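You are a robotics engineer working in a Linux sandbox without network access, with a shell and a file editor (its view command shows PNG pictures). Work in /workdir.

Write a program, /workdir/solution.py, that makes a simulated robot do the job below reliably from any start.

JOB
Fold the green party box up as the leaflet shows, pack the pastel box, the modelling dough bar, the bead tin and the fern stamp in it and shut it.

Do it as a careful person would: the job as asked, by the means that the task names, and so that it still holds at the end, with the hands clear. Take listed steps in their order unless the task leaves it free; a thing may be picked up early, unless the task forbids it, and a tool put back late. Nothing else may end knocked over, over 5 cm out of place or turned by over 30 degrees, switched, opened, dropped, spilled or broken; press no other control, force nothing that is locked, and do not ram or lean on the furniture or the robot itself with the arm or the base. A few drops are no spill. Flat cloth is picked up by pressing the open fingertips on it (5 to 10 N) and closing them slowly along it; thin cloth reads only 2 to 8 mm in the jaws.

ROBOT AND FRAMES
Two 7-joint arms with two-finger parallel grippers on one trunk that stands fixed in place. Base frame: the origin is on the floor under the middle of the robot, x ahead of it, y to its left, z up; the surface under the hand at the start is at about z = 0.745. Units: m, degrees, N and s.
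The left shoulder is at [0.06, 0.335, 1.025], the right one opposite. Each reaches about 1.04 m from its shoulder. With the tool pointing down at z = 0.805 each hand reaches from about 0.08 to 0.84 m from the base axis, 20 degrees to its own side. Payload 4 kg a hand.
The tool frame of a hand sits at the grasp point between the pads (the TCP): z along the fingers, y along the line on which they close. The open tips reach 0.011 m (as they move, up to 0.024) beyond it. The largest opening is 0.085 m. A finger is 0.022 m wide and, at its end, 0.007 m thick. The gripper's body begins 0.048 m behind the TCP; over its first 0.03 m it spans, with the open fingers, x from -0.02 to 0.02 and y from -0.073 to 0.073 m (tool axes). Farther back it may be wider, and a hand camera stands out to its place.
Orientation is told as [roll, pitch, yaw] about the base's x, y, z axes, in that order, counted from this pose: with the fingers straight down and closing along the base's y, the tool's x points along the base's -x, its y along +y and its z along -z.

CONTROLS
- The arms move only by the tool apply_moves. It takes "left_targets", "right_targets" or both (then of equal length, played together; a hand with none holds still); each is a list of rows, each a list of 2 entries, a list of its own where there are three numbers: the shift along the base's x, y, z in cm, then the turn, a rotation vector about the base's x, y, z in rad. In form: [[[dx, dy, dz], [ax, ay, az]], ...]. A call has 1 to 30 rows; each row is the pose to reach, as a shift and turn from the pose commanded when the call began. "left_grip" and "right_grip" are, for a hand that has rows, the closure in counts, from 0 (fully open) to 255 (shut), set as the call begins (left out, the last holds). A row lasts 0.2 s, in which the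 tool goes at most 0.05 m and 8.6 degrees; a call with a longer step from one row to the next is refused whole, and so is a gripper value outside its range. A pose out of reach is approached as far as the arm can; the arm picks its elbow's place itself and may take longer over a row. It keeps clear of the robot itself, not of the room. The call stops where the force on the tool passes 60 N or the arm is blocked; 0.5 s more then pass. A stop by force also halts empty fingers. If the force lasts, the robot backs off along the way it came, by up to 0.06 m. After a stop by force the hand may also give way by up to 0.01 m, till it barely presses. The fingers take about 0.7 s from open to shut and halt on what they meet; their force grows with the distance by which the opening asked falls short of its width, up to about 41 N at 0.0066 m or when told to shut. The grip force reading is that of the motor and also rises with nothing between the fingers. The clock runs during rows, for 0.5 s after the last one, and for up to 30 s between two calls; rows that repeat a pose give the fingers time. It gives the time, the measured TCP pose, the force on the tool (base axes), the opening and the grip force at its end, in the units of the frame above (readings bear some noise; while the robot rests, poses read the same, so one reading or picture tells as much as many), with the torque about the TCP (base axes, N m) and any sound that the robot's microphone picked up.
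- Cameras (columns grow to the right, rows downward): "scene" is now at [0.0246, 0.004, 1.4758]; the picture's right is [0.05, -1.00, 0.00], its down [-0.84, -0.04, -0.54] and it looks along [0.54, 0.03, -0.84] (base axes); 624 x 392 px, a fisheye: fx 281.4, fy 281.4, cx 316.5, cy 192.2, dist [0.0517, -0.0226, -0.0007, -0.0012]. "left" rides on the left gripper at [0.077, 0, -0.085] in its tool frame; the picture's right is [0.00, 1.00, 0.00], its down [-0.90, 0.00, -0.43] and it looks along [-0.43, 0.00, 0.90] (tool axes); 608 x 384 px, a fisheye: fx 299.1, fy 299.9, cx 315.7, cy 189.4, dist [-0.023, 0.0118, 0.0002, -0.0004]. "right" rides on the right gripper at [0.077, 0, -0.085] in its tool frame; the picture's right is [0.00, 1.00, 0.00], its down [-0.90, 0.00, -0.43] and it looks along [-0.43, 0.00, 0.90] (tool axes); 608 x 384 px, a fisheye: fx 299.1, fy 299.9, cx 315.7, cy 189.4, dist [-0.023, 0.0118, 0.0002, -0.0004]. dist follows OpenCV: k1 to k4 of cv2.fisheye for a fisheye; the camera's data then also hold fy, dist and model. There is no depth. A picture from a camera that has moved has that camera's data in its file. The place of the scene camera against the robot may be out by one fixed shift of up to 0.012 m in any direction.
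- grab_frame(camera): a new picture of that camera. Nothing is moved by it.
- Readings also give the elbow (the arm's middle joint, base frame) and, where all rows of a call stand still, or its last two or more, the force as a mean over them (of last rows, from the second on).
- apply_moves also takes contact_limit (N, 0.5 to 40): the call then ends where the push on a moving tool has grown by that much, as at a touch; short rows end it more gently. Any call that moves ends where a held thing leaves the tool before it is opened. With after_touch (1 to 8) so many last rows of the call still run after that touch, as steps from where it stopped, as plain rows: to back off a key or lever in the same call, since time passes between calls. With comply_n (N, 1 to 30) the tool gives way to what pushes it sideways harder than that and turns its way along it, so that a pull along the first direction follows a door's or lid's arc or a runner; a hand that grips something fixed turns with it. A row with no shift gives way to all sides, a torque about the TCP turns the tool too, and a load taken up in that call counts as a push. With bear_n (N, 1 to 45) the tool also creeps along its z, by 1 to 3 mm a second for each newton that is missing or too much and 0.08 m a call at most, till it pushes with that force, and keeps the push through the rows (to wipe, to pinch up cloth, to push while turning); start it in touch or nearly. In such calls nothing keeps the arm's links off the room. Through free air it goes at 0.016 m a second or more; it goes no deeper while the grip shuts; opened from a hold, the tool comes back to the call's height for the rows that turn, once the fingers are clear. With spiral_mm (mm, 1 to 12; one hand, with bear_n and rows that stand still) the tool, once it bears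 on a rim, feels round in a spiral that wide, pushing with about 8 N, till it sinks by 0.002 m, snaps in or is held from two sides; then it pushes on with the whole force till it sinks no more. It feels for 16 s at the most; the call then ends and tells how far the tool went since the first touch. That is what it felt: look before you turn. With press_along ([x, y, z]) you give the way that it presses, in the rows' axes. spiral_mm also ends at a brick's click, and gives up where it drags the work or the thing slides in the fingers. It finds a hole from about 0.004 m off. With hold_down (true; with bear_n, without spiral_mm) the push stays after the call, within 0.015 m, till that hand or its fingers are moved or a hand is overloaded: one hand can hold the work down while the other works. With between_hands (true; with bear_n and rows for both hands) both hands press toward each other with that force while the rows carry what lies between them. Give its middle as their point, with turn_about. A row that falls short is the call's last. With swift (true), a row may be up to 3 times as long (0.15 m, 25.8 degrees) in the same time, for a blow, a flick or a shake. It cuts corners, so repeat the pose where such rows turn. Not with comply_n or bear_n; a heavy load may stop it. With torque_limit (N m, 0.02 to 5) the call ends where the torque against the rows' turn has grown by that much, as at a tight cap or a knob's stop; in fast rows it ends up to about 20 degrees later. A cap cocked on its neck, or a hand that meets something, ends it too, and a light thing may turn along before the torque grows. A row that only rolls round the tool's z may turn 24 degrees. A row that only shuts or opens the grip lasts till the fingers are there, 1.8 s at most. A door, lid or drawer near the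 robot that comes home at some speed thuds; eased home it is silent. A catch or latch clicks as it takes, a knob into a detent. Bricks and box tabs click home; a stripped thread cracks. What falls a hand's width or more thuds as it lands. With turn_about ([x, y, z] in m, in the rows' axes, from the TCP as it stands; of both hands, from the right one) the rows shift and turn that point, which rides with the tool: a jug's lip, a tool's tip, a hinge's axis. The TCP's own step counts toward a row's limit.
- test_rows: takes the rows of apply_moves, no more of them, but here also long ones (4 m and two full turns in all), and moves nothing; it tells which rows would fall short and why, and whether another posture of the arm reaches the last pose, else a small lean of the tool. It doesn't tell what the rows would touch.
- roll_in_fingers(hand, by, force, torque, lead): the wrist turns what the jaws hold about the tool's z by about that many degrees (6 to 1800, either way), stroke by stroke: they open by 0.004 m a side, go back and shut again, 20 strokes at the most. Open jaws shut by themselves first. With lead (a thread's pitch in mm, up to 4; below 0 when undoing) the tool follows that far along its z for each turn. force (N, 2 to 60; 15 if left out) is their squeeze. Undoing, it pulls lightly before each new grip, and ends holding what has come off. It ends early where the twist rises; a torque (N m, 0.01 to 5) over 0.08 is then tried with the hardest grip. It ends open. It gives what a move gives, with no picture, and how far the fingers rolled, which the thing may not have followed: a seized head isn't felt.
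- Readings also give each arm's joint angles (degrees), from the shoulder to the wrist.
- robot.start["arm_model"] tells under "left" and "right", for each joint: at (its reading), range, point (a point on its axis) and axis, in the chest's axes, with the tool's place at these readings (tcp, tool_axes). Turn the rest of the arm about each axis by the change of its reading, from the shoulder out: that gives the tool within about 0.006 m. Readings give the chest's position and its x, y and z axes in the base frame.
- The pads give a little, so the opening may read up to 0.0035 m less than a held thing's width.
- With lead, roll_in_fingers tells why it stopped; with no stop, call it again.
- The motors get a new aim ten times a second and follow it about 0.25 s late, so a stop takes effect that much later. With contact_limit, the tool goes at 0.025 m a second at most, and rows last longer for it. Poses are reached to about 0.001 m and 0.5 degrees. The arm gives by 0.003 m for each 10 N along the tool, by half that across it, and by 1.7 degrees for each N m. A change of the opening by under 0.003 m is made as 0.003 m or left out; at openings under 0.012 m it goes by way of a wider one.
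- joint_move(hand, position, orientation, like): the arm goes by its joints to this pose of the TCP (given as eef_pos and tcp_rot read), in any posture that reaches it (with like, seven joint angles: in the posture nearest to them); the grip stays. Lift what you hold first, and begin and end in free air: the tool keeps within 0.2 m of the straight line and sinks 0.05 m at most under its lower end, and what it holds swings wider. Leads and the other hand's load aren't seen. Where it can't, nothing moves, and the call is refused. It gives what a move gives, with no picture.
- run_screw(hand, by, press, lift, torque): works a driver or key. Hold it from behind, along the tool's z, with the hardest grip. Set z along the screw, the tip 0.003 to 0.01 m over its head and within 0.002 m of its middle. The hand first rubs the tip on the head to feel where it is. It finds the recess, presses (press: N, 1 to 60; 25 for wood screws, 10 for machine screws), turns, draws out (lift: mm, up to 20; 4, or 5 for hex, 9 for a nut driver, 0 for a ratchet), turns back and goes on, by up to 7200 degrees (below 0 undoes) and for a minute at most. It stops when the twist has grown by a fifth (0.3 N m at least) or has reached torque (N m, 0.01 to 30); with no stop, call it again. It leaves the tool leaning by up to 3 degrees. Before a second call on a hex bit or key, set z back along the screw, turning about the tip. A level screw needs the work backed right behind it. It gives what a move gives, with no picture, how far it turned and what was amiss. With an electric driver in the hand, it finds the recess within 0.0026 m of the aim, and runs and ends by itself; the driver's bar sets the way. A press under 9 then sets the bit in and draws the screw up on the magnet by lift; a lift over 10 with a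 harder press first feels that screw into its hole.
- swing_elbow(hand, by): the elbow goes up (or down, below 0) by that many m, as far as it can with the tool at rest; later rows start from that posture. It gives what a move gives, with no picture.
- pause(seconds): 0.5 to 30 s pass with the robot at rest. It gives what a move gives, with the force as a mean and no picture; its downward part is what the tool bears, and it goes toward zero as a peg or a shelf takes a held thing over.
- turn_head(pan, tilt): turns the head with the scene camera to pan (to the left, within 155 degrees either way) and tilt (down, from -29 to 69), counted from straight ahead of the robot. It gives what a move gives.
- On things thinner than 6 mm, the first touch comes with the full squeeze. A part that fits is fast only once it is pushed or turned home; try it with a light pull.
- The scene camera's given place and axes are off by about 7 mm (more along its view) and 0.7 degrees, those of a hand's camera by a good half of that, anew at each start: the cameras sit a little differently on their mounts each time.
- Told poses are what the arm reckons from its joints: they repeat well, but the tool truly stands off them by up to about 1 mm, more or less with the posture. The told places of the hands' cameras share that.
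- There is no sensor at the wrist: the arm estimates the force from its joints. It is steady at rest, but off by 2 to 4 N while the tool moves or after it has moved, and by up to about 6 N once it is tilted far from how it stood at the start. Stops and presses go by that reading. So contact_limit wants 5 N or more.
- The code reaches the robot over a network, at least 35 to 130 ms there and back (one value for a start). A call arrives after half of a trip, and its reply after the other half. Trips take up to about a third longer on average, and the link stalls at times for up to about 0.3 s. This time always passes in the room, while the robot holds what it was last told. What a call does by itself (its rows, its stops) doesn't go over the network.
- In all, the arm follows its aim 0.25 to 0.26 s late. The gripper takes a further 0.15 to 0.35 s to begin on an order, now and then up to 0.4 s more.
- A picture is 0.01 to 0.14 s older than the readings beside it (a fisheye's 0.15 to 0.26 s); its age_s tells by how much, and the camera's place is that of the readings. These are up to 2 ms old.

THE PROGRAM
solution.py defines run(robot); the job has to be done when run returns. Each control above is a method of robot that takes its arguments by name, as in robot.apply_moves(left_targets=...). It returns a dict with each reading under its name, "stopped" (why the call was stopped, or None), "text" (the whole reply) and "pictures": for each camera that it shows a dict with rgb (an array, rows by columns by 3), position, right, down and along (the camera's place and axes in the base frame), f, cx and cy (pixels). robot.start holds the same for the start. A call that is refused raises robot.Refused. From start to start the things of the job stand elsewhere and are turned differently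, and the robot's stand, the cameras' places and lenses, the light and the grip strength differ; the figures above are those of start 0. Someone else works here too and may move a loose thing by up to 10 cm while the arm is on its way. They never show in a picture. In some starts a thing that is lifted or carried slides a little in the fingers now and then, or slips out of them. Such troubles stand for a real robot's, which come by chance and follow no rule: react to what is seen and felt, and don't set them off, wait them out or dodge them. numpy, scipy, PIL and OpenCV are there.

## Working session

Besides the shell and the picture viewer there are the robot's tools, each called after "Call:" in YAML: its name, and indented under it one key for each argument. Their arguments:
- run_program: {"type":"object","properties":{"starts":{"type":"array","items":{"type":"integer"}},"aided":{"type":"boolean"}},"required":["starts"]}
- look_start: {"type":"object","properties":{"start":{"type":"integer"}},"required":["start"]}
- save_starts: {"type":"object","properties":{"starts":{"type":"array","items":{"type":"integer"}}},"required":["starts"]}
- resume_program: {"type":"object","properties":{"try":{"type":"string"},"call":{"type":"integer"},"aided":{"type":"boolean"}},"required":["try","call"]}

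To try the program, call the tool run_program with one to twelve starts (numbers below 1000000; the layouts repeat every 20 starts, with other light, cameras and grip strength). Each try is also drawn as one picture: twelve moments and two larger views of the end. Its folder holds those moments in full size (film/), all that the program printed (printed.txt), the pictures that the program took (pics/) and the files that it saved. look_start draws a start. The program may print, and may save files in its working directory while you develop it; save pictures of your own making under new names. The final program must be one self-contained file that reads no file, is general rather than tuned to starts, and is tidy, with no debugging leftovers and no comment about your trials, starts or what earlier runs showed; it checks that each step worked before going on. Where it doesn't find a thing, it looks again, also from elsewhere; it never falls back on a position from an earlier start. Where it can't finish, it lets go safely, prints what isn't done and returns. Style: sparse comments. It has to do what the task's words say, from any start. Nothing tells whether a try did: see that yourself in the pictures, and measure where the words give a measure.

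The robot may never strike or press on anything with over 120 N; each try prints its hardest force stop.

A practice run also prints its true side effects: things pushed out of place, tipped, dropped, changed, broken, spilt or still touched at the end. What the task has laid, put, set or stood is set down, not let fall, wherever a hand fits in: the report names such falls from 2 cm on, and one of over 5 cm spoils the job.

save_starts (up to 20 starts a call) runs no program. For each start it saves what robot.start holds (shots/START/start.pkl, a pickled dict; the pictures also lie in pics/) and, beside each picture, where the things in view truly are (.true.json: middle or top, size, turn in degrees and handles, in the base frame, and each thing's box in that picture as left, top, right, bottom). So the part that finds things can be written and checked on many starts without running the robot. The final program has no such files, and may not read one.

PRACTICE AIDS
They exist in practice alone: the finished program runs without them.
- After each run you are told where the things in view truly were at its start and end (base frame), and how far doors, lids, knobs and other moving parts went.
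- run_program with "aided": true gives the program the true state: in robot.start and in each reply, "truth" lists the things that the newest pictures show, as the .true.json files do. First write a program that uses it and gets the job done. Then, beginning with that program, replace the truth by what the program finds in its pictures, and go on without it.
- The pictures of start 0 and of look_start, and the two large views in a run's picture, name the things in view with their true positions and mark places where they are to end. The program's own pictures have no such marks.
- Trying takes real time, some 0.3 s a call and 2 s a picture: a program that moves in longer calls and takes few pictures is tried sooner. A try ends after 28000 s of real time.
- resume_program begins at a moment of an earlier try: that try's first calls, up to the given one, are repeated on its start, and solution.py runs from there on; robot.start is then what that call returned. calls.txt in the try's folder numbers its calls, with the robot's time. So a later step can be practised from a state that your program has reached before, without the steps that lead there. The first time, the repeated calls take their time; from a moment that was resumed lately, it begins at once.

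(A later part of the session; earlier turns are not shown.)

Call:
run_program:
  starts: [4,21,22,25,27,29,33,37]
  aided: true

```text
start 4: the program ran to its end; ended at 983 s after 571 calls; force stops 0; side effects: none; picture: runs/068_start4/film.png
truly, at the start (base frame, m): green party box middle [0.412, 0.331, 0.746], turned -67.0 degrees; pastel box middle [0.579, -0.038, 0.762], turned -141.0 degrees; green party box inside top [0.415, 0.333, 0.748], turned -67.0 degrees; modelling dough bar middle [0.508, -0.093, 0.763], turned -148.0 degrees; bead tin middle [0.527, 0.039, 0.762], turned -149.0 degrees; fern stamp middle [0.452, -0.015, 0.763], turned -138.0 degrees; party favours board middle [0.513, -0.018, 0.749], turned -144.0 degrees; green party box back wall middle [0.496, 0.366, 0.746], turned to -0.0 degrees (shut 90.0, open 0.0); green party box lid middle [0.578, 0.4, 0.746], turned to 0.0 degrees (shut 90.0, open 0.0); green party box left back ear middle [0.448, 0.478, 0.746], turned to 0.0 degrees (shut 90.0, open 0.0); green party box left lid wing middle [0.538, 0.501, 0.746], turned to 0.0 degrees (shut 90.0, open 0.0); green party box left outer wall middle [0.363, 0.449, 0.746], turned to 0.0 degrees (shut 90.0, open 0.0); green party box right back ear middle [0.541, 0.252, 0.746], turned to 0.0 degrees (shut 90.0, open 0.0); green party box right lid wing middle [0.621, 0.3, 0.746], turned to 0.0 degrees (shut 90.0, open 0.0); green party box left wall top middle [0.35, 0.48, 0.746], turned to 0.0 degrees (shut 90.0, open 0.0); green party box right inner wall middle [0.486, 0.153, 0.746], turned to 0.0 degrees (shut 90.0, open 0.0)
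truly, at the end (base frame, m): green party box middle [0.393, 0.237, 0.746], turned -105.0 degrees; pastel box middle [0.425, 0.272, 0.756], turned 164.0 degrees; green party box inside top [0.396, 0.236, 0.748], turned -105.0 degrees; modelling dough bar middle [0.354, 0.21, 0.757], turned -105.0 degrees; bead tin middle [0.405, 0.198, 0.756], turned -105.0 degrees; fern stamp middle [0.37, 0.288, 0.757], turned -106.0 degrees; green party box left wall top middle [0.418, 0.328, 0.805], turned to 91.0 degrees (shut 90.0, open 0.0); green party box left outer wall middle [0.418, 0.332, 0.776], turned to 89.5 degrees (shut 90.0, open 0.0); green party box left inner wall middle [0.417, 0.325, 0.776], turned to 88.3 degrees (shut 90.0, open 0.0); green party box left lid wing middle [0.414, 0.316, 0.782], turned to 103.2 degrees (shut 90.0, open 0.0)
truly, parts that move: green party box back wall turns from 90 (shut) to 0 (open) degrees: -0 at the start, -0 to 148.8 on the way, 91.1 at the end; green party box lid turns from 90 (shut) to 0 (open) degrees: 0 at the start, -5 to 91.1 on the way, 91.1 at the end; green party box left back ear turns from 90 (shut) to 0 (open) degrees: 0 at the start, -14.5 to 160.3 on the way, 89.5 at the end; green party box left lid wing turns from 90 (shut) to 0 (open) degrees: 0 at the start, 0 to 172 on the way, 103.2 at the end; green party box left outer wall turns from 90 (shut) to 0 (open) degrees: 0 at the start, -0.1 to 90.7 on the way, 89.5 at the end; green party box right back ear turns from 90 (shut) to 0 (open) degrees: 0 at the start, -31.1 to 159.6 on the way, 89.5 at the end; green party box right lid wing turns from 90 (shut) to 0 (open) degrees: 0 at the start, 0 to 172 on the way, 98.2 at the end; green party box left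 wall top turns from 90 (shut) to 0 (open) degrees: 0 at the start, -0.4 to 97.7 on the way, 91 at the end
Stopped: the right hand was held up on its way. Not done: shut the lid.

start 21: the program ran to its end; ended at 642 s after 374 calls; force stops 0; side effects: none; picture: runs/068_start21/film.png
truly, at the start (base frame, m): green party box middle [0.525, 0.122, 0.746], turned -31.0 degrees; pastel box middle [0.519, -0.328, 0.762], turned -174.0 degrees; green party box inside top [0.527, 0.125, 0.748], turned -31.0 degrees; modelling dough bar middle [0.43, -0.336, 0.763], turned 179.0 degrees; bead tin middle [0.517, -0.235, 0.762], turned 178.0 degrees; fern stamp middle [0.424, -0.24, 0.763], turned -171.0 degrees; green party box front wall middle [0.479, 0.044, 0.746], turned to 0.0 degrees (shut 90.0, open 0.0); green party box back wall middle [0.572, 0.2, 0.746], turned to -0.0 degrees (shut 90.0, open 0.0); green party box right outer wall middle [0.635, 0.056, 0.746], turned to 0.0 degrees (shut 90.0, open 0.0); green party box left outer wall middle [0.415, 0.188, 0.746], turned to 0.0 degrees (shut 90.0, open 0.0); green party box right front ear middle [0.584, -0.018, 0.746], turned to -0.0 degrees (shut 90.0, open 0.0); green party box right back ear middle [0.676, 0.136, 0.746], turned to 0.0 degrees (shut 90.0, open 0.0); green party box right wall top middle [0.663, 0.039, 0.746], turned to 0.0 degrees (shut 90.0, open 0.0); green party box left front ear middle [0.374, 0.108, 0.746], turned to -0.0 degrees (shut 90.0, open 0.0); green party box left back ear middle [0.466, 0.262, 0.746], turned to 0.0 degrees (shut 90.0, open 0.0); green party box left wall top middle [0.387, 0.204, 0.746], turned to 0.0 degrees (shut 90.0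, open 0.0)
truly, at the end (base frame, m): green party box middle [0.484, 0.196, 0.746], turned -81.0 degrees; pastel box middle [0.519, -0.328, 0.762], turned -174.0 degrees; green party box inside top [0.488, 0.196, 0.748], turned -81.0 degrees; modelling dough bar middle [0.43, -0.336, 0.763], turned 179.0 degrees; bead tin middle [0.517, -0.235, 0.762], turned 178.0 degrees; fern stamp middle [0.424, -0.24, 0.763], turned -171.0 degrees; green party box left inner wall middle [0.454, 0.382, 0.774], turned to 15.2 degrees (shut 90.0, open 0.0); green party box left lid wing middle [0.535, 0.314, 0.867], turned to 0.3 degrees (shut 90.0, open 0.0); green party box left wall top middle [0.459, 0.353, 0.76], turned to -0.6 degrees (shut 90.0, open 0.0)
truly, parts that move: green party box front wall turns from 90 (shut) to 0 (open) degrees: 0 at the start, 0 to 154.9 on the way, 92.1 at the end; green party box back wall turns from 90 (shut) to 0 (open) degrees: -0 at the start, -0 to 148.2 on the way, 86 at the end; green party box right outer wall turns from 90 (shut) to 0 (open) degrees: 0 at the start, 0 to 0.6 on the way, 0.1 at the end; green party box left outer wall turns from 90 (shut) to 0 (open) degrees: 0 at the start, -0.1 to 12.3 on the way, 12.3 at the end; green party box right front ear turns from 90 (shut) to 0 (open) degrees: -0 at the start, -58.7 to 160 on the way, 82.2 at the end; green party box right back ear turns from 90 (shut) to 0 (open) degrees: 0 at the start, -28.4 to 164.1 on the way, 84.2 at the end; green party box right wall top turns from 90 (shut) to 0 (open) degrees: 0 at the start, -0.4 to 0 on the way, -0.3 at the end; green party box left front ear turns from 90 (shut) to 0 (open) degrees: -0 at the start, -59 to 160.5 on the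 way, 87.1 at the end
Stopped: the tabs of the left wall did not click home. Not done: fold the tray, pack the favours, shut the lid.

start 22: the program ran to its end; ended at 977 s after 592 calls; force stops 0; side effects: none; picture: runs/068_start22/film.png
truly, at the start (base frame, m): green party box middle [0.482, 0.126, 0.746], turned -30.0 degrees; pastel box middle [0.468, -0.28, 0.762], turned 52.0 degrees; green party box inside top [0.484, 0.129, 0.748], turned -30.0 degrees; modelling dough bar middle [0.525, -0.21, 0.763], turned 45.0 degrees; bead tin middle [0.536, -0.343, 0.762], turned 44.0 degrees; fern stamp middle [0.598, -0.273, 0.763], turned 55.0 degrees; green party box front wall middle [0.437, 0.047, 0.746], turned to 0.0 degrees (shut 90.0, open 0.0); green party box right front ear middle [0.544, -0.013, 0.746], turned to -0.0 degrees (shut 90.0, open 0.0); green party box left front ear middle [0.331, 0.109, 0.746], turned to -0.0 degrees (shut 90.0, open 0.0); green party box right outer wall middle [0.593, 0.062, 0.746], turned to 0.0 degrees (shut 90.0, open 0.0); green party box left outer wall middle [0.371, 0.189, 0.746], turned to 0.0 degrees (shut 90.0, open 0.0); green party box back wall middle [0.528, 0.205, 0.746], turned to -0.0 degrees (shut 90.0, open 0.0); green party box right wall top middle [0.622, 0.046, 0.746], turned to 0.0 degrees (shut 90.0, open 0.0); green party box left wall top middle [0.343, 0.206, 0.746], turned to 0.0 degrees (shut 90.0, open 0.0); party favours board middle [0.537, -0.284, 0.749], turned 49.0 degrees; green party box right back ear middle [0.633, 0.143, 0.746], turned to 0.0 degrees (shut 90.0, open 0.0)
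truly, at the end (base frame, m): green party box middle [0.453, 0.198, 0.746], turned -88.0 degrees; pastel box middle [0.474, 0.239, 0.756], turned -177.0 degrees; green party box inside top [0.457, 0.198, 0.748], turned -88.0 degrees; modelling dough bar middle [0.424, 0.163, 0.757], turned 93.0 degrees; bead tin middle [0.476, 0.165, 0.756], turned 93.0 degrees; fern stamp middle [0.416, 0.24, 0.757], turned 92.0 degrees; green party box left wall top middle [0.45, 0.293, 0.805], turned to 93.0 degrees (shut 90.0, open 0.0)
truly, parts that move: green party box front wall turns from 90 (shut) to 0 (open) degrees: 0 at the start, 0 to 152.7 on the way, 89.3 at the end; green party box right front ear turns from 90 (shut) to 0 (open) degrees: -0 at the start, -51.3 to 161.1 on the way, 89.5 at the end; green party box left front ear turns from 90 (shut) to 0 (open) degrees: -0 at the start, -51.3 to 160.6 on the way, 89.5 at the end; green party box right outer wall turns from 90 (shut) to 0 (open) degrees: 0 at the start, -0.1 to 90.4 on the way, 89.5 at the end; green party box left outer wall turns from 90 (shut) to 0 (open) degrees: 0 at the start, -0.1 to 90.5 on the way, 89.5 at the end; green party box back wall turns from 90 (shut) to 0 (open) degrees: -0 at the start, -0 to 149.1 on the way, 91 at the end; green party box right wall top turns from 90 (shut) to 0 (open) degrees: 0 at the start, -0.3 to 99.1 on the way, 86.7 at the end; green party box left wall top turns from 90 (shut) to 0 (open) degrees: 0 at the start, -0.4 to 98.4 on the way, 93 at the end
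The box is folded, packed and shut.

start 25: the program ran to its end; ended at 997 s after 579 calls; force stops 0; side effects: none; picture: runs/068_start25/film.png
truly, at the start (base frame, m): green party box middle [0.573, 0.339, 0.746], turned -87.0 degrees; pastel box middle [0.65, -0.082, 0.762], turned -51.0 degrees; green party box inside top [0.577, 0.339, 0.748], turned -87.0 degrees; modelling dough bar middle [0.705, -0.153, 0.763], turned -58.0 degrees; bead tin middle [0.573, -0.133, 0.762], turned -59.0 degrees; fern stamp middle [0.627, -0.209, 0.763], turned -48.0 degrees; party favours board middle [0.63, -0.148, 0.749], turned -54.0 degrees; green party box right front ear middle [0.49, 0.212, 0.746], turned to -0.0 degrees (shut 90.0, open 0.0); green party box front wall middle [0.482, 0.334, 0.746], turned to 0.0 degrees (shut 90.0, open 0.0); green party box right outer wall middle [0.58, 0.211, 0.746], turned to 0.0 degrees (shut 90.0, open 0.0); green party box right wall top middle [0.581, 0.178, 0.746], turned to 0.0 degrees (shut 90.0, open 0.0); green party box right inner wall middle [0.583, 0.146, 0.746], turned to 0.0 degrees (shut 90.0, open 0.0); green party box right back ear middle [0.669, 0.222, 0.746], turned to 0.0 degrees (shut 90.0, open 0.0); green party box back wall middle [0.664, 0.344, 0.746], turned to -0.0 degrees (shut 90.0, open 0.0); green party box left front ear middle [0.477, 0.456, 0.746], turned to -0.0 degrees (shut 90.0, open 0.0); green party box left outer wall middle [0.566, 0.467, 0.746], turned to 0.0 degrees (shut 90.0, open 0.0)
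truly, at the end (base frame, m): green party box middle [0.457, 0.19, 0.746], turned -84.0 degrees; pastel box middle [0.475, 0.232, 0.756], turned 6.0 degrees; green party box inside top [0.461, 0.19, 0.748], turned -84.0 degrees; modelling dough bar middle [0.43, 0.15, 0.757], turned 96.0 degrees; bead tin middle [0.483, 0.157, 0.756], turned -84.0 degrees; fern stamp middle [0.627, -0.209, 0.763], turned -48.0 degrees; green party box left lid wing middle [0.507, 0.305, 0.867], turned to 0.3 degrees (shut 90.0, open 0.0)
truly, parts that move: green party box right front ear turns from 90 (shut) to 0 (open) degrees: -0 at the start, -47.1 to 159.3 on the way, 89.5 at the end; green party box front wall turns from 90 (shut) to 0 (open) degrees: 0 at the start, 0 to 151.5 on the way, 90.2 at the end; green party box right outer wall turns from 90 (shut) to 0 (open) degrees: 0 at the start, 0 to 90.4 on the way, 89.5 at the end; green party box right wall top turns from 90 (shut) to 0 (open) degrees: 0 at the start, -0.3 to 98.9 on the way, 86.5 at the end; green party box right inner wall turns from 90 (shut) to 0 (open) degrees: 0 at the start, 0 to 108.2 on the way, 92.8 at the end; green party box right back ear turns from 90 (shut) to 0 (open) degrees: 0 at the start, -27.8 to 161 on the way, 89.5 at the end; green party box back wall turns from 90 (shut) to 0 (open) degrees: -0 at the start, -0 to 148 on the way, 89.3 at the end; green party box left front ear turns from 90 (shut) to 0 (open) degrees: -0 at the start, -47.1 to 159.6 on the way, 89.5 at the end
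Stopped: could not pack the fern stamp. Not done: pack the favours, shut the lid.

start 27: the program ran to its end; ended at 1022 s after 591 calls; force stops 0; side effects: none; picture: runs/068_start27/film.png
truly, at the start (base frame, m): green party box middle [0.538, 0.245, 0.746], turned -124.0 degrees; pastel box middle [0.554, -0.205, 0.762], turned -86.0 degrees; green party box inside top [0.542, 0.243, 0.748], turned -124.0 degrees; modelling dough bar middle [0.558, -0.295, 0.763], turned -93.0 degrees; bead tin middle [0.461, -0.203, 0.762], turned -94.0 degrees; fern stamp middle [0.462, -0.296, 0.763], turned -83.0 degrees; green party box right outer wall middle [0.467, 0.138, 0.746], turned to 0.0 degrees (shut 90.0, open 0.0); party favours board middle [0.499, -0.248, 0.749], turned -89.0 degrees; green party box right back ear middle [0.545, 0.093, 0.746], turned to 0.0 degrees (shut 90.0, open 0.0); green party box right wall top middle [0.449, 0.111, 0.746], turned to 0.0 degrees (shut 90.0, open 0.0); green party box back wall middle [0.614, 0.194, 0.746], turned to -0.0 degrees (shut 90.0, open 0.0); green party box right front ear middle [0.396, 0.193, 0.746], turned to -0.0 degrees (shut 90.0, open 0.0); green party box front wall middle [0.463, 0.295, 0.746], turned to 0.0 degrees (shut 90.0, open 0.0); green party box right inner wall middle [0.431, 0.084, 0.746], turned to 0.0 degrees (shut 90.0, open 0.0); green party box right lid wing middle [0.629, 0.054, 0.746], turned to 0.0 degrees (shut 90.0, open 0.0); green party box lid middle [0.689, 0.145, 0.746], turned to 0.0 degrees (shut 90.0, open 0.0)
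truly, at the end (base frame, m): green party box middle [0.436, 0.169, 0.746], turned -91.0 degrees; pastel box middle [0.458, 0.21, 0.756], turned 0.0 degrees; green party box inside top [0.44, 0.169, 0.748], turned -91.0 degrees; modelling dough bar middle [0.405, 0.136, 0.757], turned -91.0 degrees; bead tin middle [0.459, 0.136, 0.756], turned -91.0 degrees; fern stamp middle [0.4, 0.214, 0.757], turned -91.0 degrees
truly, parts that move: green party box right outer wall turns from 90 (shut) to 0 (open) degrees: 0 at the start, 0 to 90.4 on the way, 89.5 at the end; green party box right back ear turns from 90 (shut) to 0 (open) degrees: 0 at the start, -27.8 to 161.9 on the way, 89.5 at the end; green party box right wall top turns from 90 (shut) to 0 (open) degrees: 0 at the start, -0.3 to 99.1 on the way, 88.5 at the end; green party box back wall turns from 90 (shut) to 0 (open) degrees: -0 at the start, -0 to 148 on the way, 91 at the end; green party box right front ear turns from 90 (shut) to 0 (open) degrees: -0 at the start, -51.4 to 158.6 on the way, 89.5 at the end; green party box front wall turns from 90 (shut) to 0 (open) degrees: 0 at the start, 0 to 152.7 on the way, 89.3 at the end; green party box right inner wall turns from 90 (shut) to 0 (open) degrees: 0 at the start, 0 to 107.1 on the way, 90.8 at the end; green party box right lid wing turns from 90 (shut) to 0 (open) degrees: 0 at the start, 0 to 172 on the way, 98.1 at the end
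The box is folded, packed and shut.

start 29: the program ran to its end; ended at 973 s after 574 calls; force stops 0; side effects: none; picture: runs/068_start29/film.png
truly, at the start (base frame, m): green party box middle [0.412, 0.221, 0.746], turned -91.0 degrees; pastel box middle [0.488, -0.163, 0.762], turned -135.0 degrees; green party box inside top [0.416, 0.221, 0.748], turned -91.0 degrees; modelling dough bar middle [0.423, -0.225, 0.763], turned -142.0 degrees; bead tin middle [0.428, -0.091, 0.762], turned -143.0 degrees; fern stamp middle [0.359, -0.153, 0.763], turned -132.0 degrees; green party box back wall middle [0.503, 0.22, 0.746], turned to -0.0 degrees (shut 90.0, open 0.0); party favours board middle [0.42, -0.149, 0.749], turned -138.0 degrees; green party box lid middle [0.592, 0.219, 0.746], turned to 0.0 degrees (shut 90.0, open 0.0); green party box right back ear middle [0.5, 0.097, 0.746], turned to 0.0 degrees (shut 90.0, open 0.0); green party box left back ear middle [0.503, 0.342, 0.746], turned to 0.0 degrees (shut 90.0, open 0.0); green party box right lid wing middle [0.592, 0.11, 0.746], turned to 0.0 degrees (shut 90.0, open 0.0); green party box left lid wing middle [0.595, 0.327, 0.746], turned to 0.0 degrees (shut 90.0, open 0.0); green party box right outer wall middle [0.41, 0.093, 0.746], turned to 0.0 degrees (shut 90.0, open 0.0); green party box left outer wall middle [0.414, 0.349, 0.746], turned to 0.0 degrees (shut 90.0, open 0.0); green party box right wall top middle [0.41, 0.06, 0.746], turned to 0.0 degrees (shut 90.0, open 0.0)
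truly, at the end (base frame, m): green party box middle [0.436, 0.172, 0.746], turned -91.0 degrees; pastel box middle [0.46, 0.213, 0.756], turned 180.0 degrees; green party box inside top [0.44, 0.171, 0.748], turned -91.0 degrees; modelling dough bar middle [0.407, 0.137, 0.757], turned -91.0 degrees; bead tin middle [0.458, 0.137, 0.756], turned -91.0 degrees; fern stamp middle [0.402, 0.215, 0.757], turned -91.0 degrees
truly, parts that move: green party box back wall turns from 90 (shut) to 0 (open) degrees: -0 at the start, -0 to 149 on the way, 91 at the end; green party box lid turns from 90 (shut) to 0 (open) degrees: 0 at the start, -4.6 to 91.2 on the way, 91.2 at the end; green party box right back ear turns from 90 (shut) to 0 (open) degrees: 0 at the start, -31.8 to 160.1 on the way, 89.5 at the end; green party box left back ear turns from 90 (shut) to 0 (open) degrees: 0 at the start, -14.7 to 163.1 on the way, 89.5 at the end; green party box right lid wing turns from 90 (shut) to 0 (open) degrees: 0 at the start, 0 to 172 on the way, 98.2 at the end; green party box left lid wing turns from 90 (shut) to 0 (open) degrees: 0 at the start, 0 to 172 on the way, 103.2 at the end; green party box right outer wall turns from 90 (shut) to 0 (open) degrees: 0 at the start, -0.1 to 90.4 on the way, 89.5 at the end; green party box left outer wall turns from 90 (shut) to 0 (open) degrees: 0 at the start, -0.1 to 90.5 on the way, 89.5 at the end
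The box is folded, packed and shut.

start 33: the program ran to its end; ended at 988 s after 597 calls; force stops 1, the hardest at 60 N; side effects: none; picture: runs/068_start33/film.png
truly, at the start (base frame, m): green party box middle [0.448, 0.198, 0.746], turned -56.0 degrees; pastel box middle [0.336, -0.249, 0.762], turned 100.0 degrees; green party box inside top [0.452, 0.2, 0.748], turned -56.0 degrees; modelling dough bar middle [0.322, -0.16, 0.763], turned 93.0 degrees; bead tin middle [0.429, -0.24, 0.762], turned 92.0 degrees; fern stamp middle [0.417, -0.147, 0.763], turned 103.0 degrees; green party box right outer wall middle [0.52, 0.091, 0.746], turned to 0.0 degrees (shut 90.0, open 0.0); green party box right back ear middle [0.591, 0.146, 0.746], turned to 0.0 degrees (shut 90.0, open 0.0); green party box right wall top middle [0.538, 0.064, 0.746], turned to 0.0 degrees (shut 90.0, open 0.0); green party box back wall middle [0.524, 0.249, 0.746], turned to -0.0 degrees (shut 90.0, open 0.0); green party box right inner wall middle [0.556, 0.037, 0.746], turned to 0.0 degrees (shut 90.0, open 0.0); green party box right front ear middle [0.442, 0.046, 0.746], turned to -0.0 degrees (shut 90.0, open 0.0); green party box front wall middle [0.373, 0.147, 0.746], turned to 0.0 degrees (shut 90.0, open 0.0); green party box right lid wing middle [0.66, 0.209, 0.746], turned to 0.0 degrees (shut 90.0, open 0.0); green party box lid middle [0.598, 0.298, 0.746], turned to -0.0 degrees (shut 90.0, open 0.0); party favours board middle [0.385, -0.2, 0.749], turned 97.0 degrees
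truly, at the end (base frame, m): green party box middle [0.416, 0.195, 0.746], turned -96.0 degrees; pastel box middle [0.443, 0.234, 0.756], turned 174.0 degrees; green party box inside top [0.42, 0.195, 0.748], turned -96.0 degrees; modelling dough bar middle [0.383, 0.164, 0.757], turned 85.0 degrees; bead tin middle [0.435, 0.159, 0.756], turned 85.0 degrees; fern stamp middle [0.383, 0.243, 0.757], turned 86.0 degrees; green party box left wall top middle [0.425, 0.29, 0.805], turned to 93.8 degrees (shut 90.0, open 0.0)
truly, parts that move: green party box right outer wall turns from 90 (shut) to 0 (open) degrees: 0 at the start, -0.1 to 90.4 on the way, 89.5 at the end; green party box right back ear turns from 90 (shut) to 0 (open) degrees: 0 at the start, -32.1 to 159.7 on the way, 89.5 at the end; green party box right wall top turns from 90 (shut) to 0 (open) degrees: 0 at the start, -0.4 to 98.3 on the way, 87.9 at the end; green party box back wall turns from 90 (shut) to 0 (open) degrees: -0 at the start, -0 to 149.1 on the way, 91 at the end; green party box right inner wall turns from 90 (shut) to 0 (open) degrees: 0 at the start, 0 to 109.7 on the way, 91.4 at the end; green party box right front ear turns from 90 (shut) to 0 (open) degrees: -0 at the start, -46.6 to 160.5 on the way, 89.5 at the end; green party box front wall turns from 90 (shut) to 0 (open) degrees: 0 at the start, 0 to 151.4 on the way, 89.3 at the end; green party box right lid wing turns from 90 (shut) to 0 (open) degrees: 0 at the start, 0 to 172 on the way, 97.9 at the end
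The box is folded, packed and shut.

start 37: the program ran to its end; ended at 1009 s after 608 calls; force stops 0; side effects: none; picture: runs/068_start37/film.png
truly, at the start (base frame, m): green party box middle [0.392, 0.129, 0.746], turned -85.0 degrees; pastel box middle [0.507, -0.209, 0.762], turned -103.0 degrees; green party box inside top [0.396, 0.129, 0.748], turned -85.0 degrees; modelling dough bar middle [0.485, -0.296, 0.763], turned -110.0 degrees; bead tin middle [0.418, -0.18, 0.762], turned -111.0 degrees; fern stamp middle [0.392, -0.269, 0.763], turned -100.0 degrees; party favours board middle [0.442, -0.234, 0.749], turned -106.0 degrees; green party box right back ear middle [0.493, 0.016, 0.746], turned to 0.0 degrees (shut 90.0, open 0.0); green party box back wall middle [0.483, 0.137, 0.746], turned to -0.0 degrees (shut 90.0, open 0.0); green party box right outer wall middle [0.404, 0.002, 0.746], turned to 0.0 degrees (shut 90.0, open 0.0); green party box right wall top middle [0.407, -0.031, 0.746], turned to 0.0 degrees (shut 90.0, open 0.0); green party box right lid wing middle [0.583, 0.038, 0.746], turned to 0.0 degrees (shut 90.0, open 0.0); green party box right inner wall middle [0.41, -0.063, 0.746], turned to 0.0 degrees (shut 90.0, open 0.0); green party box lid middle [0.572, 0.146, 0.746], turned to 0.0 degrees (shut 90.0, open 0.0); green party box right front ear middle [0.314, -0.001, 0.746], turned to -0.0 degrees (shut 90.0, open 0.0); green party box front wall middle [0.302, 0.121, 0.746], turned to 0.0 degrees (shut 90.0, open 0.0)
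truly, at the end (base frame, m): green party box middle [0.429, 0.197, 0.746], turned -101.0 degrees; pastel box middle [0.459, 0.231, 0.756], turned 170.0 degrees; green party box inside top [0.433, 0.197, 0.748], turned -101.0 degrees; modelling dough bar middle [0.393, 0.169, 0.757], turned -101.0 degrees; bead tin middle [0.445, 0.16, 0.756], turned -100.0 degrees; fern stamp middle [0.406, 0.246, 0.757], turned -100.0 degrees
truly, parts that move: green party box right back ear turns from 90 (shut) to 0 (open) degrees: 0 at the start, -32.2 to 162.7 on the way, 89.5 at the end; green party box back wall turns from 90 (shut) to 0 (open) degrees: -0 at the start, -0 to 149.1 on the way, 91.2 at the end; green party box right outer wall turns from 90 (shut) to 0 (open) degrees: 0 at the start, -0.1 to 90.4 on the way, 89.5 at the end; green party box right wall top turns from 90 (shut) to 0 (open) degrees: 0 at the start, -0.4 to 98.4 on the way, 88.3 at the end; green party box right lid wing turns from 90 (shut) to 0 (open) degrees: 0 at the start, 0 to 172 on the way, 98.2 at the end; green party box right inner wall turns from 90 (shut) to 0 (open) degrees: 0 at the start, 0 to 110.4 on the way, 91 at the end; green party box lid turns from 90 (shut) to 0 (open) degrees: 0 at the start, -4.2 to 91 on the way, 91 at the end; green party box right front ear turns from 90 (shut) to 0 (open) degrees: -0 at the start, -45.8 to 160.6 on the way, 89.5 at the end
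The box is folded, packed and shut.
```

```bash
cd /workdir && ./S 068
```

```text
== 068_start21
 plan [526.2 123.6 -30.5] -> [480. 196. -85.] edge 330.0 margins [34.4 17.7 34.7]
 plan [486.6 198. -81.9] -> None edge 330.0 margins [32.8 25.9 30.6]
PRINT Stopped: the tabs of the left wall did not click home. Not done: fold the tray, pack the favours, shut the lid.
368 let_go R (42 -6 45) F(-0 1 -1) w12 d(4,-2,-0.4) sw51 n578 q[21, 64, -59, 77, 63, 58, 102] !!FAIL
scans B:18..24(22) F:18..24(22) F:50..110(92) B:86..110(88) L:-5..0(1) lbe:58..110(82) lfe:6..110(82) rbe:50..110(84) rfe:2..110(82) lw:0..20(None) lw:4..28(None)
locates 101:0.96(4,1,0.2) 122:0.93(4,1,0.0) 136:0.92(4,1,-0.3) 161:0.83(5,1,0.3) 181:0.88(3,-1,-0.5) 213:0.93(3,0,-0.3) 250:0.83(3,-1,-0.3) 267:0.70(3,-1,-0.4)
end L=1 T=2 lbe=82 li=14 lo=12 lt=-1 rbe=84 rfe=82
== 068_start22
 plan [482.9 124.6 -29.7] -> [445. 196. -90.] edge 270.0 margins [20. 41. 39.]
 plan [449.6 198. -88.6] -> None edge 270.0 margins [12. 46. 40.8]
 plan [450.3 200.4 -87.9] -> None edge 270.0 margins [184. 113.6 38. ]
383 ITEM pastel scene 0.58 [ 471. -277. 42.] true box[480.7 -0.1 17. ] tilt0 err(-3 3 -10)
400 STOP stopped in row 3 (right hand): the held thing left the tool; the commanded pose is now the measured one w 0.0 0.0 [0.4, -0.284, 0.8]
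408 ITEM pastel scene 0.52 [ 478. -278.5 46. ] true box[477.7 2.5 17. ] tilt0 err(2 7 -10)
PRINT The box is folded, packed and shut.
scans B:16..20(22) F:20..26(22) F:58..110(91) B:86..106(88) L:0..0(1) lbe:58..110(83) lfe:6..110(83) rbe:54..110(83) rfe:2..110(83) lw:32..36(None) rw:32..36(None) T:42..110(50) L:86..110(91)
locates
end L=91 T=88 lw=104 rw=98
== 068_start25
 plan [574.5 339.9 -86.7] -> [510. 204. -75.] edge 374.0 margins [16.8 10.2 14. ]
 plan [512.1 202.1 -75.1] -> None edge 374.0 margins [20. 12.3 11.8]
 plan [514.1 199.8 -73.9] -> [455. 172. -90.] edge 374.0 margins [48. 18. 57.1]
 plan [456.1 170.1 -90.5] -> None edge 374.0 margins [40. 18.3 57.6]
395 ITEM fern scene 0.58 [630.5 54. 70. ] true box[377.9 174.6 18. ] tilt0 err(-263 1 -62)
411 ITEM pastel right 0.74 [457. 195.3 -10. ] true box[-29.3 1. 86. ] tilt0 err(5 0 -9)
472 ITEM fern right 0.42 [517.5 -8. 16. ] true box[379.5 170.9 18. ] tilt0 err(-201 -109 64)
479 ITEM fern scene 0.57 [629. 52.5 70. ] true box[377.7 175.2 18. ] tilt0 err(-262 -1 -62)
487 ITEM fern right 0.42 [511. -10. 16.] true box[377.7 175.2 18. ] tilt0 err(-198 -118 64)
494 ITEM fern scene 0.58 [635. 74.5 76. ] true box[377.9 174.8 18. ] tilt0 err(-284 5 -56)
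502 ITEM fern right 0.39 [532. 3.5 20. ] true box[377.9 174.8 18. ] tilt0 err(-212 -97 68)
509 ITEM fern scene 0.59 [583.5 45.5 160. ] true box[377.8 175.1 18. ] tilt0 err(-254 -46 28)
515 ITEM fern right 0.39 [646.5 -71. 106. ] true box[377.8 175.1 18. ] tilt0 err(-138 18 -26)
522 ITEM fern scene 0.58 [730.5 172. 62. ] true box[413.4 125.9 18. ] tilt0 err(-368 143 -70)
528 ITEM fern right 0.40 [786. 69. 114.] true box[413.4 125.9 18. ] tilt0 err(-260 187 -18)
535 ITEM fern scene 0.58 [650.5 84.5 76. ] true box[413.4 126.1 18. ] tilt0 err(-289 54 -56)
543 ITEM fern right 0.31 [540.5 115. 90. ] true box[413.4 126.1 18. ] tilt0 err(-331 -52 -42)
550 ITEM fern scene 0.57 [731.5 173. 66. ] true box[413.4 126.2 18. ] tilt0 err(-369 144 -66)
556 ITEM fern right 0.42 [802. 69. 120.] true box[413.4 126.2 18. ] tilt0 err(-258 203 -12)
563 ITEM fern scene 0.57 [641.5 73.5 16. ] true box[413.4 126.3 18. ] tilt0 err(-279 44 64)
569 ITEM fern right 0.40 [773.5 12. 142. ] true box[413.4 126.3 18. ] tilt0 err(-204 169 10)
PRINT Stopped: could not pack the fern stamp. Not done: pack the favours, shut the lid.
scans B:20..30(23) F:20..24(22) F:62..110(90) B:86..106(88) L:-5..0(1) lbe:54..110(84) lfe:6..110(82) rbe:58..110(83) rfe:2..110(82) lw:32..36(None) rw:32..36(None)
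locates 242:0.78(-2,-1,-0.2) 364:0.98(-3,-1,-0.1)
end L=1 T=2
== 068_start27
 plan [ 539.5 244. -123.8] -> [475. 196. -85.] edge 322.0 margins [39.2 20.7 39.5]
 plan [473.9 193.4 -85.7] -> None edge 322.0 margins [42.4 19.3 39.6]
 plan [475.1 194.4 -85. ] -> [430. 172. -90.] edge 322.0 margins [156. 45. 70.3]
 plan [430.8 171.1 -90.1] -> None edge 322.0 margins [152. 45.6 70.5]
403 ITEM pastel right 0.73 [431.3 204. 8. ] true box[-29. 0. 86.] tilt0 err(-4 0 8)
419 STOP stopped in row 2 (right hand): the held thing left the tool; the commanded pose is now the measured one w 0.0 0.0 [0.5, -0.2, 0.7]
469 STOP stopped in row 5 (right hand): the held thing left the tool; the commanded pose is now the measured one w 0.0 0.0 [0.4, -0.1, 0.8]
PRINT The box is folded, packed and shut.
scans B:16..22(22) F:20..24(22) F:58..110(91) B:86..110(88) L:-5..0(1) lbe:50..110(84) lfe:6..110(83) rbe:58..110(84) rfe:2..110(82) lw:32..36(None) rw:32..40(None) T:38..110(50) L:86..110(91)
locates
end L=91 T=89 lw=104 rw=98
== 068_start29
 plan [412.9 219.6 -90.5] -> [ 415. 228. -100.] edge 222.0 margins [16. 53.9 31.8]
 plan [ 415.2 228.4 -100. ] -> None edge 222.0 margins [16. 54.1 32.2]
 plan [414.4 230.2 -99.2] -> [430. 172. -90.] edge 222.0 margins [ 32. 145. 70.3]
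 plan [430.2 172.4 -90.1] -> None edge 222.0 margins [ 36. 145.1 69.9]
409 ITEM pastel right 0.75 [430.6 196.9 174. ] true box[-29. 0.2 86. ] tilt0 err(4 -0 -5)
PRINT The box is folded, packed and shut.
scans B:20..40(22) F:18..24(21) F:58..110(90) B:86..106(88) L:0..0(1) lbe:50..110(84) lfe:6..110(82) rbe:58..110(82) rfe:2..110(84) lw:32..36(None) rw:32..36(None) T:38..110(51) L:86..110(91)
locates 301:0.77(-1,0,-0.5)
end L=91 T=88 lw=104 rw=98
== 068_start33
 plan [449.4 197.2 -56.2] -> [ 410. 196. -100.] edge 222.0 margins [20. 48.9 25.4]
42 lay_blank_ready>drag_blank>carry_along L (-112 9 2) F(-0 1 3) w86 d(18,10,-0.6) sw33 n291 q[-31, 45, -48, 135, 75, 34, -22] !!FAIL stops so far: 1, the hardest at 60 N
 plan [416.4 197.4 -96.9] -> None edge 222.0 margins [ 8. 56.5 24.7]
302 R (35 0 35) F(-1 -2 0) w0 d(0,-0,0.1) li=90 lt=90 sw60 n533 q[24, 66, -68, 88, 79, 64, 67] !!FAIL stops so far: 1, the hardest at 60 N
348 STOP stopped in row 1 (right hand): the held thing left the tool; the commanded pose is now the measured one w 0.0 0.018 [0.4, 0.1, 0.78]
349 STOP stopped in row 1 (right hand): the held thing left the tool; the commanded pose is now the measured one w 0.0 0.018 [0.4, 0.1, 0.7]
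372 L (-37 4 31) F(0 1 1) w0 d(-1,1,-0.4) B=89 F=89 ri=91 rt=88 sw63 n322 q[-40, 62, -80, 129, 83, 55, 98] !!FAIL stops so far: 1, the hardest at 60 N
 plan [415.7 198.1 -95.3] -> None edge 222.0 margins [120. 121.8 51.6]
405 STOP stopped in row 2 (right hand): the held thing left the tool; the commanded pose is now the measured one w 0.0 0.0 [0.3, -0.2, 0.7]
PRINT The box is folded, packed and shut.
scans B:20..40(21) F:20..26(21) F:58..110(90) B:86..106(88) L:0..0(1) lbe:54..110(83) lfe:6..110(82) rbe:54..110(82) rfe:2..110(83) lw:32..36(None) rw:32..36(None) T:38..110(50) L:86..110(91)
locates 318:0.76(-2,1,-0.5)
end L=91 T=88 li=85 lt=95 lw=104 rw=98
== 068_start37
 plan [393.4 128.1 -84.3] -> [ 420. 196. -100.] edge 230.0 margins [20. 50.9 35.4]
 plan [ 419.8 195.6 -100.3] -> None edge 230.0 margins [16. 50.6 35.8]
 plan [420.4 199.2 -99.9] -> None edge 230.0 margins [150.2 111.2 45.1]
386 STOP stopped in row 17 (right hand): the held thing left the tool; the commanded pose is now the measured one w 0.0 0.0 [0.3, -0.0, 0.852]
400 ITEM pastel right 0.89 [354.5 -44. 170. ] true box[251.2 -20.1 8. ] tilt0 err(-0 -4 1)
412 ITEM pastel right 0.70 [420.9 230.8 2. ] true box[-28. 4.5 81. ] tilt3 err(-3 -11 12)
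478 STOP stopped in row 4 (right hand): the held thing left the tool; the commanded pose is now the measured one w 0.0 0.036 [0.3, 0.0, 0.8]
482 ITEM fern right 0.34 [386.7 226. 160. ] true box[186.6 -26. 9. ] tilt0 err(-204 -18 89)
486 ITEM fern right 0.29 [412.3 168.1 90. ] true box[186.6 -26. 9. ] tilt0 err(-151 17 19)
PRINT The box is folded, packed and shut.
scans B:22..40(21) F:20..26(22) F:62..110(90) B:86..106(88) L:0..0(1) lbe:54..110(84) lfe:6..110(82) rbe:58..110(86) rfe:2..110(82) lw:32..36(None) rw:32..36(None) T:38..110(52) L:86..110(91)
locates 168:0.74(1,-3,-0.9) 238:0.79(0,-1,0.2) 529:0.96(3,-2,0.3)
end L=91 T=89 lw=103 rw=98
== 068_start4
 plan [411.2 332.2 -67.7] -> [ 430. 292. -105.] edge 278.0 margins [11.2 9.7 7.1]
 plan [ 430. 294. -104.5] -> None edge 278.0 margins [12.8 10.1 5.5]
 plan [ 432.4 294. -103.5] -> [ 390. 236. -105.] edge 282.0 margins [20. 21.3 24.2]
 plan [ 391.3 237.5 -104.8] -> None edge 282.0 margins [20. 22.8 22.4]
410 ITEM pastel right 0.76 [400.1 268.9 172. ] true box[-27.9 0.9 86. ] tilt0 err(-4 -1 8)
457 ITEM bead right 0.74 [382.9 216.1 86. ] true box[25.7 1.2 83. ] tilt0 err(-2 -4 11)
561 tuck_lid R (234 1 133) F(0 2 0) w85 d(0,-0,-0.3) sw80 n236 q[-23, 76, -88, 145, 135, 47, -71] !!FAIL
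PRINT Stopped: the right hand was held up on its way. Not done: shut the lid.
563 let_go L (-97 -8 115) F(-0 0 0) w85 d(0,-0,-0.4) sw25 n433 q[-47, 38, -40, 108, -2, 54, -62] !!FAIL
scans B:20..24(22) F:18..24(22) F:70..110(87) B:86..110(88) L:0..0(1) lbe:50..110(83) lfe:6..110(83) rbe:54..110(82) rfe:6..110(83) lw:32..36(None) rw:32..36(None) T:42..110(50)
locates 207:0.79(-1,1,-0.4)
end L=91 T=88 lw=104 rw=98
```

```bash
cd /workdir && ./V 068_start21 0 125 | cut -c1-190 | head -90
```

```text
4 find_blank>park R (522 -400 270) F(0 -0 1) w85 d(525,122,-31.0) sw-43 n559 q[32, 36, 74, 83, -34, 86, -140]
 cal ['left', 'left', 'left'] 0.98 [526.3 123.6 -30.5 -0. -0.2 -0.2 -1.9 2.3 3.3] (525.0, 122.0, (-30.7), 0)
 cal ['scene'] 1.00 [ -0.1 0.1 0. -13. 3. -7.5] (525.0, 122.0, (-30.7), 0)
28 LOCATE 1.00 [526.2 123.6 -30.5] d(-0,-2,-0.5) sd [0.4 0.4 0.1] |
 plan [526.2 123.6 -30.5] -> [480. 196. -85.] edge 330.0 margins [34.4 17.7 34.7]
33 LOCATE left 0.96 [525.2 124.4 -30.5] d(1,-2,-0.2) sd [0.2 0.2 0.1] |
38 lay_blank_ready>drag_blank>press L (-128 -0 2) F(0 1 26) w86 d(1,-2,-0.2)
39 lay_blank_ready>drag_blank>carry_along L (-124 -4 1) F(5 -7 22) w87 d(6,-4,2.9)
41 LOCATE 1.00 [517.6 136.7 -40.7] d(-0,-2,-0.6) sd [0.5 0.4 0.1] |
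42 . L (-129 6 1) F(6 -7 24) w87 d(2,-0,3.0)
44 LOCATE 0.99 [505.1 159.6 -54.5] d(1,-2,-0.3) sd [0.4 0.5 0.2] |
45 . L (-130 12 1) F(6 -7 22) w87 d(1,4,3.1)
47 LOCATE 1.00 [496.5 179.9 -67.8] d(2,-1,-0.4) sd [0.4 0.5 0.1] |
48 . L (-129 17 1) F(6 -5 21) w87 d(1,8,4.8)
50 LOCATE 1.00 [489.1 197.5 -80.1] d(1,-1,-0.1) sd [0.4 0.5 0.2] |
51 STOP stopped in row 5 (left hand): the held thing left the tool; the commanded pose is now the measured one w 0.0 0.0 [0.2, -0.62, 1.069]
52 lay_blank_ready>drag_blank L (-127 19 14) F(-0 0 -2) w85 d(1,-1,-0.8)
53 . L (-128 19 24) F(-0 -0 -1) w85 
57 lay_blank_ready>drag_blank>press L (-128 0 2) F(-0 -1 24) w86 
58 lay_blank_ready>drag_blank>carry_along L (-126 -0 2) F(3 -3 23) w86 d(1,8,4.1)
60 LOCATE 0.99 [488.8 197.7 -80.3] d(2,-1,-0.5) sd [0.4 0.5 0.2] |
61 . L (-125 0 1) F(4 -4 22) w86 d(1,6,3.0)
63 LOCATE 0.99 [486.7 198. -81.7] d(2,-1,-0.2) sd [0.4 0.5 0.2] |
64 STOP stopped in row 5 (left hand): the held thing left the tool; the commanded pose is now the measured one w 0.0 0.0 [0.2, -0.62, 1.069]
65 lay_blank_ready>drag_blank L (-124 1 14) F(-1 0 -1) w85 d(1,-1,-0.2)
66 . L (-124 1 54) F(0 1 -1) w85 
71 LOCATE 1.00 [486.6 198. -81.9] d(1,-1,-0.1) sd [0.4 0.5 0.1] |
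 plan [486.6 198. -81.9] -> None edge 330.0 margins [32.8 25.9 30.6]
 cal ['right', 'right', 'right'] 0.97 [485.8 200.2 -81.9 -0.2 -0.1 -0. 4.4 4.7 7.3] (486.0, 197.0, (-81.9), 0)
 cal ['scene'] 1.00 [ -0.1 0.2 0. -14.6 3.2 -8. ] (486.0, 197.0, (-81.9), 0)
98 crease_back>hold_back_wall>press L (-30 91 4) F(1 1 30) w86 d(3,-0,-0.0)
101 LOCATE right 0.96 [484.2 200.4 -82.2] d(4,1,0.2) sd [0.2 0.3 0.1] |
105 crease_back>bite R (30 -99 4) F(3 -9 3) w44 d(4,1,0.2)
106 crease_back R (30 8 169) F(2 -5 7) w43 d(4,35,0.1) TILT63 B=63 F=7
108 . R (31 -118 132) F(1 1 0) w42 d(4,4,0.1) TILT19 B=19 F=0 lo=3
109 . L (-30 93 17) F(-0 1 -2) w85 d(4,5,0.2) TILT20
110 . L (-30 93 78) F(0 2 -1) w85 TILT20
111 crease_back>press L (-14 14 14) F(1 2 -2) w85 d(5,1,0.2) B=22
116 . L (-14 13 3) F(-0 8 35) w86 
119 scan back (18.0, 24.0) ['scene', 'left']
122 LOCATE right 0.93 [484.5 199.4 -82. ] d(4,1,0.0) sd [0.2 0.3 0.1] back=22 |
```

```bash
cd /workdir && ./V 068_start33 30 52 | cut -c1-220; echo; ./V 068_start37 378 420 | cut -c1-170; echo; ./V 068_start37 470 515 | cut -c1-170
```

```text
33 LOCATE left 0.97 [448. 197.7 -56.2] d(-0,0,0.2) sd [0.2 0.2 0.1] |
38 lay_blank_ready>drag_blank>press L (-128 -0 2) F(-2 0 31) w86 d(-0,0,0.2)
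39 lay_blank_ready>drag_blank>carry_along L (-122 3 1) F(9 3 23) w87 d(7,4,-0.6)
41 LOCATE 0.97 [437.9 202.6 -57. ] d(-1,-1,0.2) sd [0.4 0.5 0.1] |
42 . L (-112 9 2) F(-0 1 3) w86 d(18,10,-0.6) sw33 n291 q[-31, 45, -48, 135, 75, 34, -22] !!FAIL stops so far: 1, the hardest at 60 N stopped in row 3 (left hand): the force on the tool passed its lim
44 LOCATE 0.96 [429.1 207.1 -56.8] d(-1,-1,-0.0) sd [0.4 0.4 0.1] |
45 lay_blank_ready>drag_blank L (-129 -3 14) F(1 1 -0) w85 d(-1,-1,-0.0) stops so far: 1, the hardest at 60 N
46 . L (-129 -3 24) F(-0 0 -1) w85 stops so far: 1, the hardest at 60 N
47 lay_blank_ready>drag_blank>press L (-128 -1 14) F(-1 -0 0) w85 stops so far: 1, the hardest at 60 N
48 . L (-128 -1 3) F(-0 0 8) w86 stops so far: 1, the hardest at 60 N
49 . L (-128 -1 2) F(-2 0 19) w86 stops so far: 1, the hardest at 60 N
50 . L (-128 -1 2) F(-1 -1 25) w86 stops so far: 1, the hardest at 60 N
51 lay_blank_ready>drag_blank>carry_along L (-127 -5 1) F(0 -8 26) w87 d(-1,7,8.4) stops so far: 1, the hardest at 60 N

379 ITEM pastel right 0.95 [ 507. -207.5 78. ] true box[387.4 154.6 17. ] tilt0 err(-1 -0 1)
380 pack_item>pick R (386 153 44) F(-1 1 -1) w68 d(1,-0,-0.5)
381 . R (386 154 13) F(-1 1 2) w68 touch
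382 . R (388 155 20) F(-2 1 -2) w68 
383 pack_item>pick>take>grip R (387 155 16) F(-2 1 -2) w48 
384 pack_item>pick R (387 154 71) F(-1 1 -3) w48 
386 STOP stopped in row 17 (right hand): the held thing left the tool; the commanded pose is now the measured one w 0.0 0.0 [0.3, -0.0, 0.852]
387 pack_item>pick>to_gate R (251 -20 86) F(-2 1 1) w40 
392 LOCATE 0.98 [420.6 199.1 -99.8] d(1,-0,-0.2) sd [0.5 0.4 0.2] lid=2 rbe=86 |
394 ITEM pastel scene 0.86 [358.5 -44. 168. ] true box[251.2 -20.1 8. ] tilt0 err(-1 0 -1)
397 pack_item>pick R (250 -20 127) F(-2 1 1) w68 
400 ITEM pastel right 0.89 [354.5 -44. 170. ] true box[251.2 -20.1 8. ] tilt0 err(-0 -4 1)
401 pack_item>pick R (251 -24 42) F(-2 -0 0) w56 
402 . R (251 -24 22) F(-1 1 1) w56 
403 . R (251 -24 22) F(-1 0 0) w56 
404 . R (251 -24 4) F(-3 0 2) w56 touch
405 . R (251 -24 8) F(-3 -0 -0) w56 
406 pack_item>pick>take>grip R (251 -24 7) F(-2 1 -0) w48 
407 pack_item>pick R (251 -24 62) F(-1 0 -1) w48 
408 pack_item>pick>to_gate R (251 -21 87) F(-3 -1 -1) w48 
409 pack_item>put_in R (-29 2 83) F(-1 -0 -0) w48 
412 LOCATE right 0.97 [421.8 199.1 -99.8] d(1,-2,-0.5) sd [0.1 0.3 0.1] lid=1 rbe=86 rfe=85 |
412 ITEM pastel right 0.70 [420.9 230.8 2. ] true box[-28. 4.5 81. ] tilt3 err(-3 -11 12)
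413 pack_item>put_in R (-28 6 81) F(-2 2 1) w48 d(1,-2,-0.5)
414 . R (-39 24 20) F(-2 -0 0) w48 d(-2,4,-0.8) touch
415 pack_item>put_in>grip R (-39 23 21) F(-4 1 1) w56 
416 pack_item>put_in R (-36 18 40) F(-3 0 -0) w56 
417 . R (-23 -2 107) F(-3 1 -2) w56 
418 pack_item>spot_inside R (-1 -16 163) F(-1 -0 0) w85 
420 ITEM pastel right 0.92 [456.3 234.1 172. ] true box[-40.2 27.8 11. ] tilt0 err(-0 0 2)

471 ITEM fern right 0.83 [ 392.5 -270. 78. ] true box[468.3 47.5 18. ] tilt0 err(1 1 -2)
472 pack_item>pick R (469 48 40) F(-2 -0 1) w64 d(1,-1,-0.6)
473 . R (469 48 9) F(-1 1 1) w64 touch
474 . R (469 48 16) F(-2 1 -1) w64 
475 pack_item>pick>take>grip R (469 48 12) F(-2 -0 -0) w44 
476 pack_item>pick R (469 48 68) F(-2 -0 -0) w44 
477 pack_item>pick>to_gate R (250 -20 86) F(-2 0 1) w44 d(1,-1,-0.5)
478 STOP stopped in row 4 (right hand): the held thing left the tool; the commanded pose is now the measured one w 0.0 0.036 [0.3, 0.0, 0.8]
479 pack_item>put_in R (-31 -36 80) F(-2 1 0) w36 
482 LOCATE right 0.97 [ 427.3 201.1 -100.1] d(1,-1,-0.5) sd [0.1 0.3 0.1] lid=0 rbe=85 rfe=86 |
482 ITEM fern right 0.34 [386.7 226. 160. ] true box[186.6 -26. 9. ] tilt0 err(-204 -18 89)
483 pack_item>put_in R (-31 -36 80) F(-3 1 1) w36 
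484 pack_item>spot_inside R (-0 -15 163) F(-2 0 -1) w85 
486 ITEM fern right 0.29 [412.3 168.1 90. ] true box[186.6 -26. 9. ] tilt0 err(-151 17 19)
487 pack_item>spot_inside>to_gate R (250 -20 154) F(-2 1 -1) w85 
492 LOCATE 0.98 [ 426.8 200.8 -100.2] d(1,-1,-0.8) sd [0.5 0.4 0.3] lid=2 rbe=86 rfe=86 |
494 ITEM fern scene 0.75 [366. 22. 68.] true box[186.2 -25.2 9. ] tilt0 err(1 -3 -3)
497 pack_item>pick R (187 -28 127) F(-0 1 -1) w64 d(1,-1,-0.4)
500 ITEM fern right 0.68 [366. 23. 72.] true box[186.2 -25.2 9. ] tilt0 err(-0 -3 1)
501 pack_item>pick R (186 -28 39) F(-1 2 0) w51 
502 . R (186 -28 19) F(-3 1 1) w51 
503 . R (186 -28 21) F(-2 1 0) w51 
504 . R (185 -27 1) F(-2 0 1) w51 touch
505 . R (186 -28 5) F(-3 2 0) w51 
506 pack_item>pick>take>grip R (186 -28 4) F(-1 1 -0) w44 
507 pack_item>pick R (187 -28 60) F(-2 1 -2) w44 
508 pack_item>pick>to_gate R (251 -20 86) F(-2 1 -1) w44 
509 pack_item>put_in R (-30 -36 81) F(-3 1 -0) w44 
512 LOCATE right 0.98 [ 427.4 201. -100.1] d(1,-1,-0.4) sd [0.1 0.3 0.1] lid=1 rbe=85 rfe=85 |
512 ITEM fern right 0.71 [398.3 235. 78. ] true box[-28.7 -33. 86. ] tilt0 err(0 -2 -1)
513 pack_item>put_in R (-30 -37 80) F(-2 1 -1) w44 
514 . R (-42 -36 11) F(-1 -1 4) w44 
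515 pack_item>put_in>grip R (-42 -36 10) F(-2 -0 0) w52 
```

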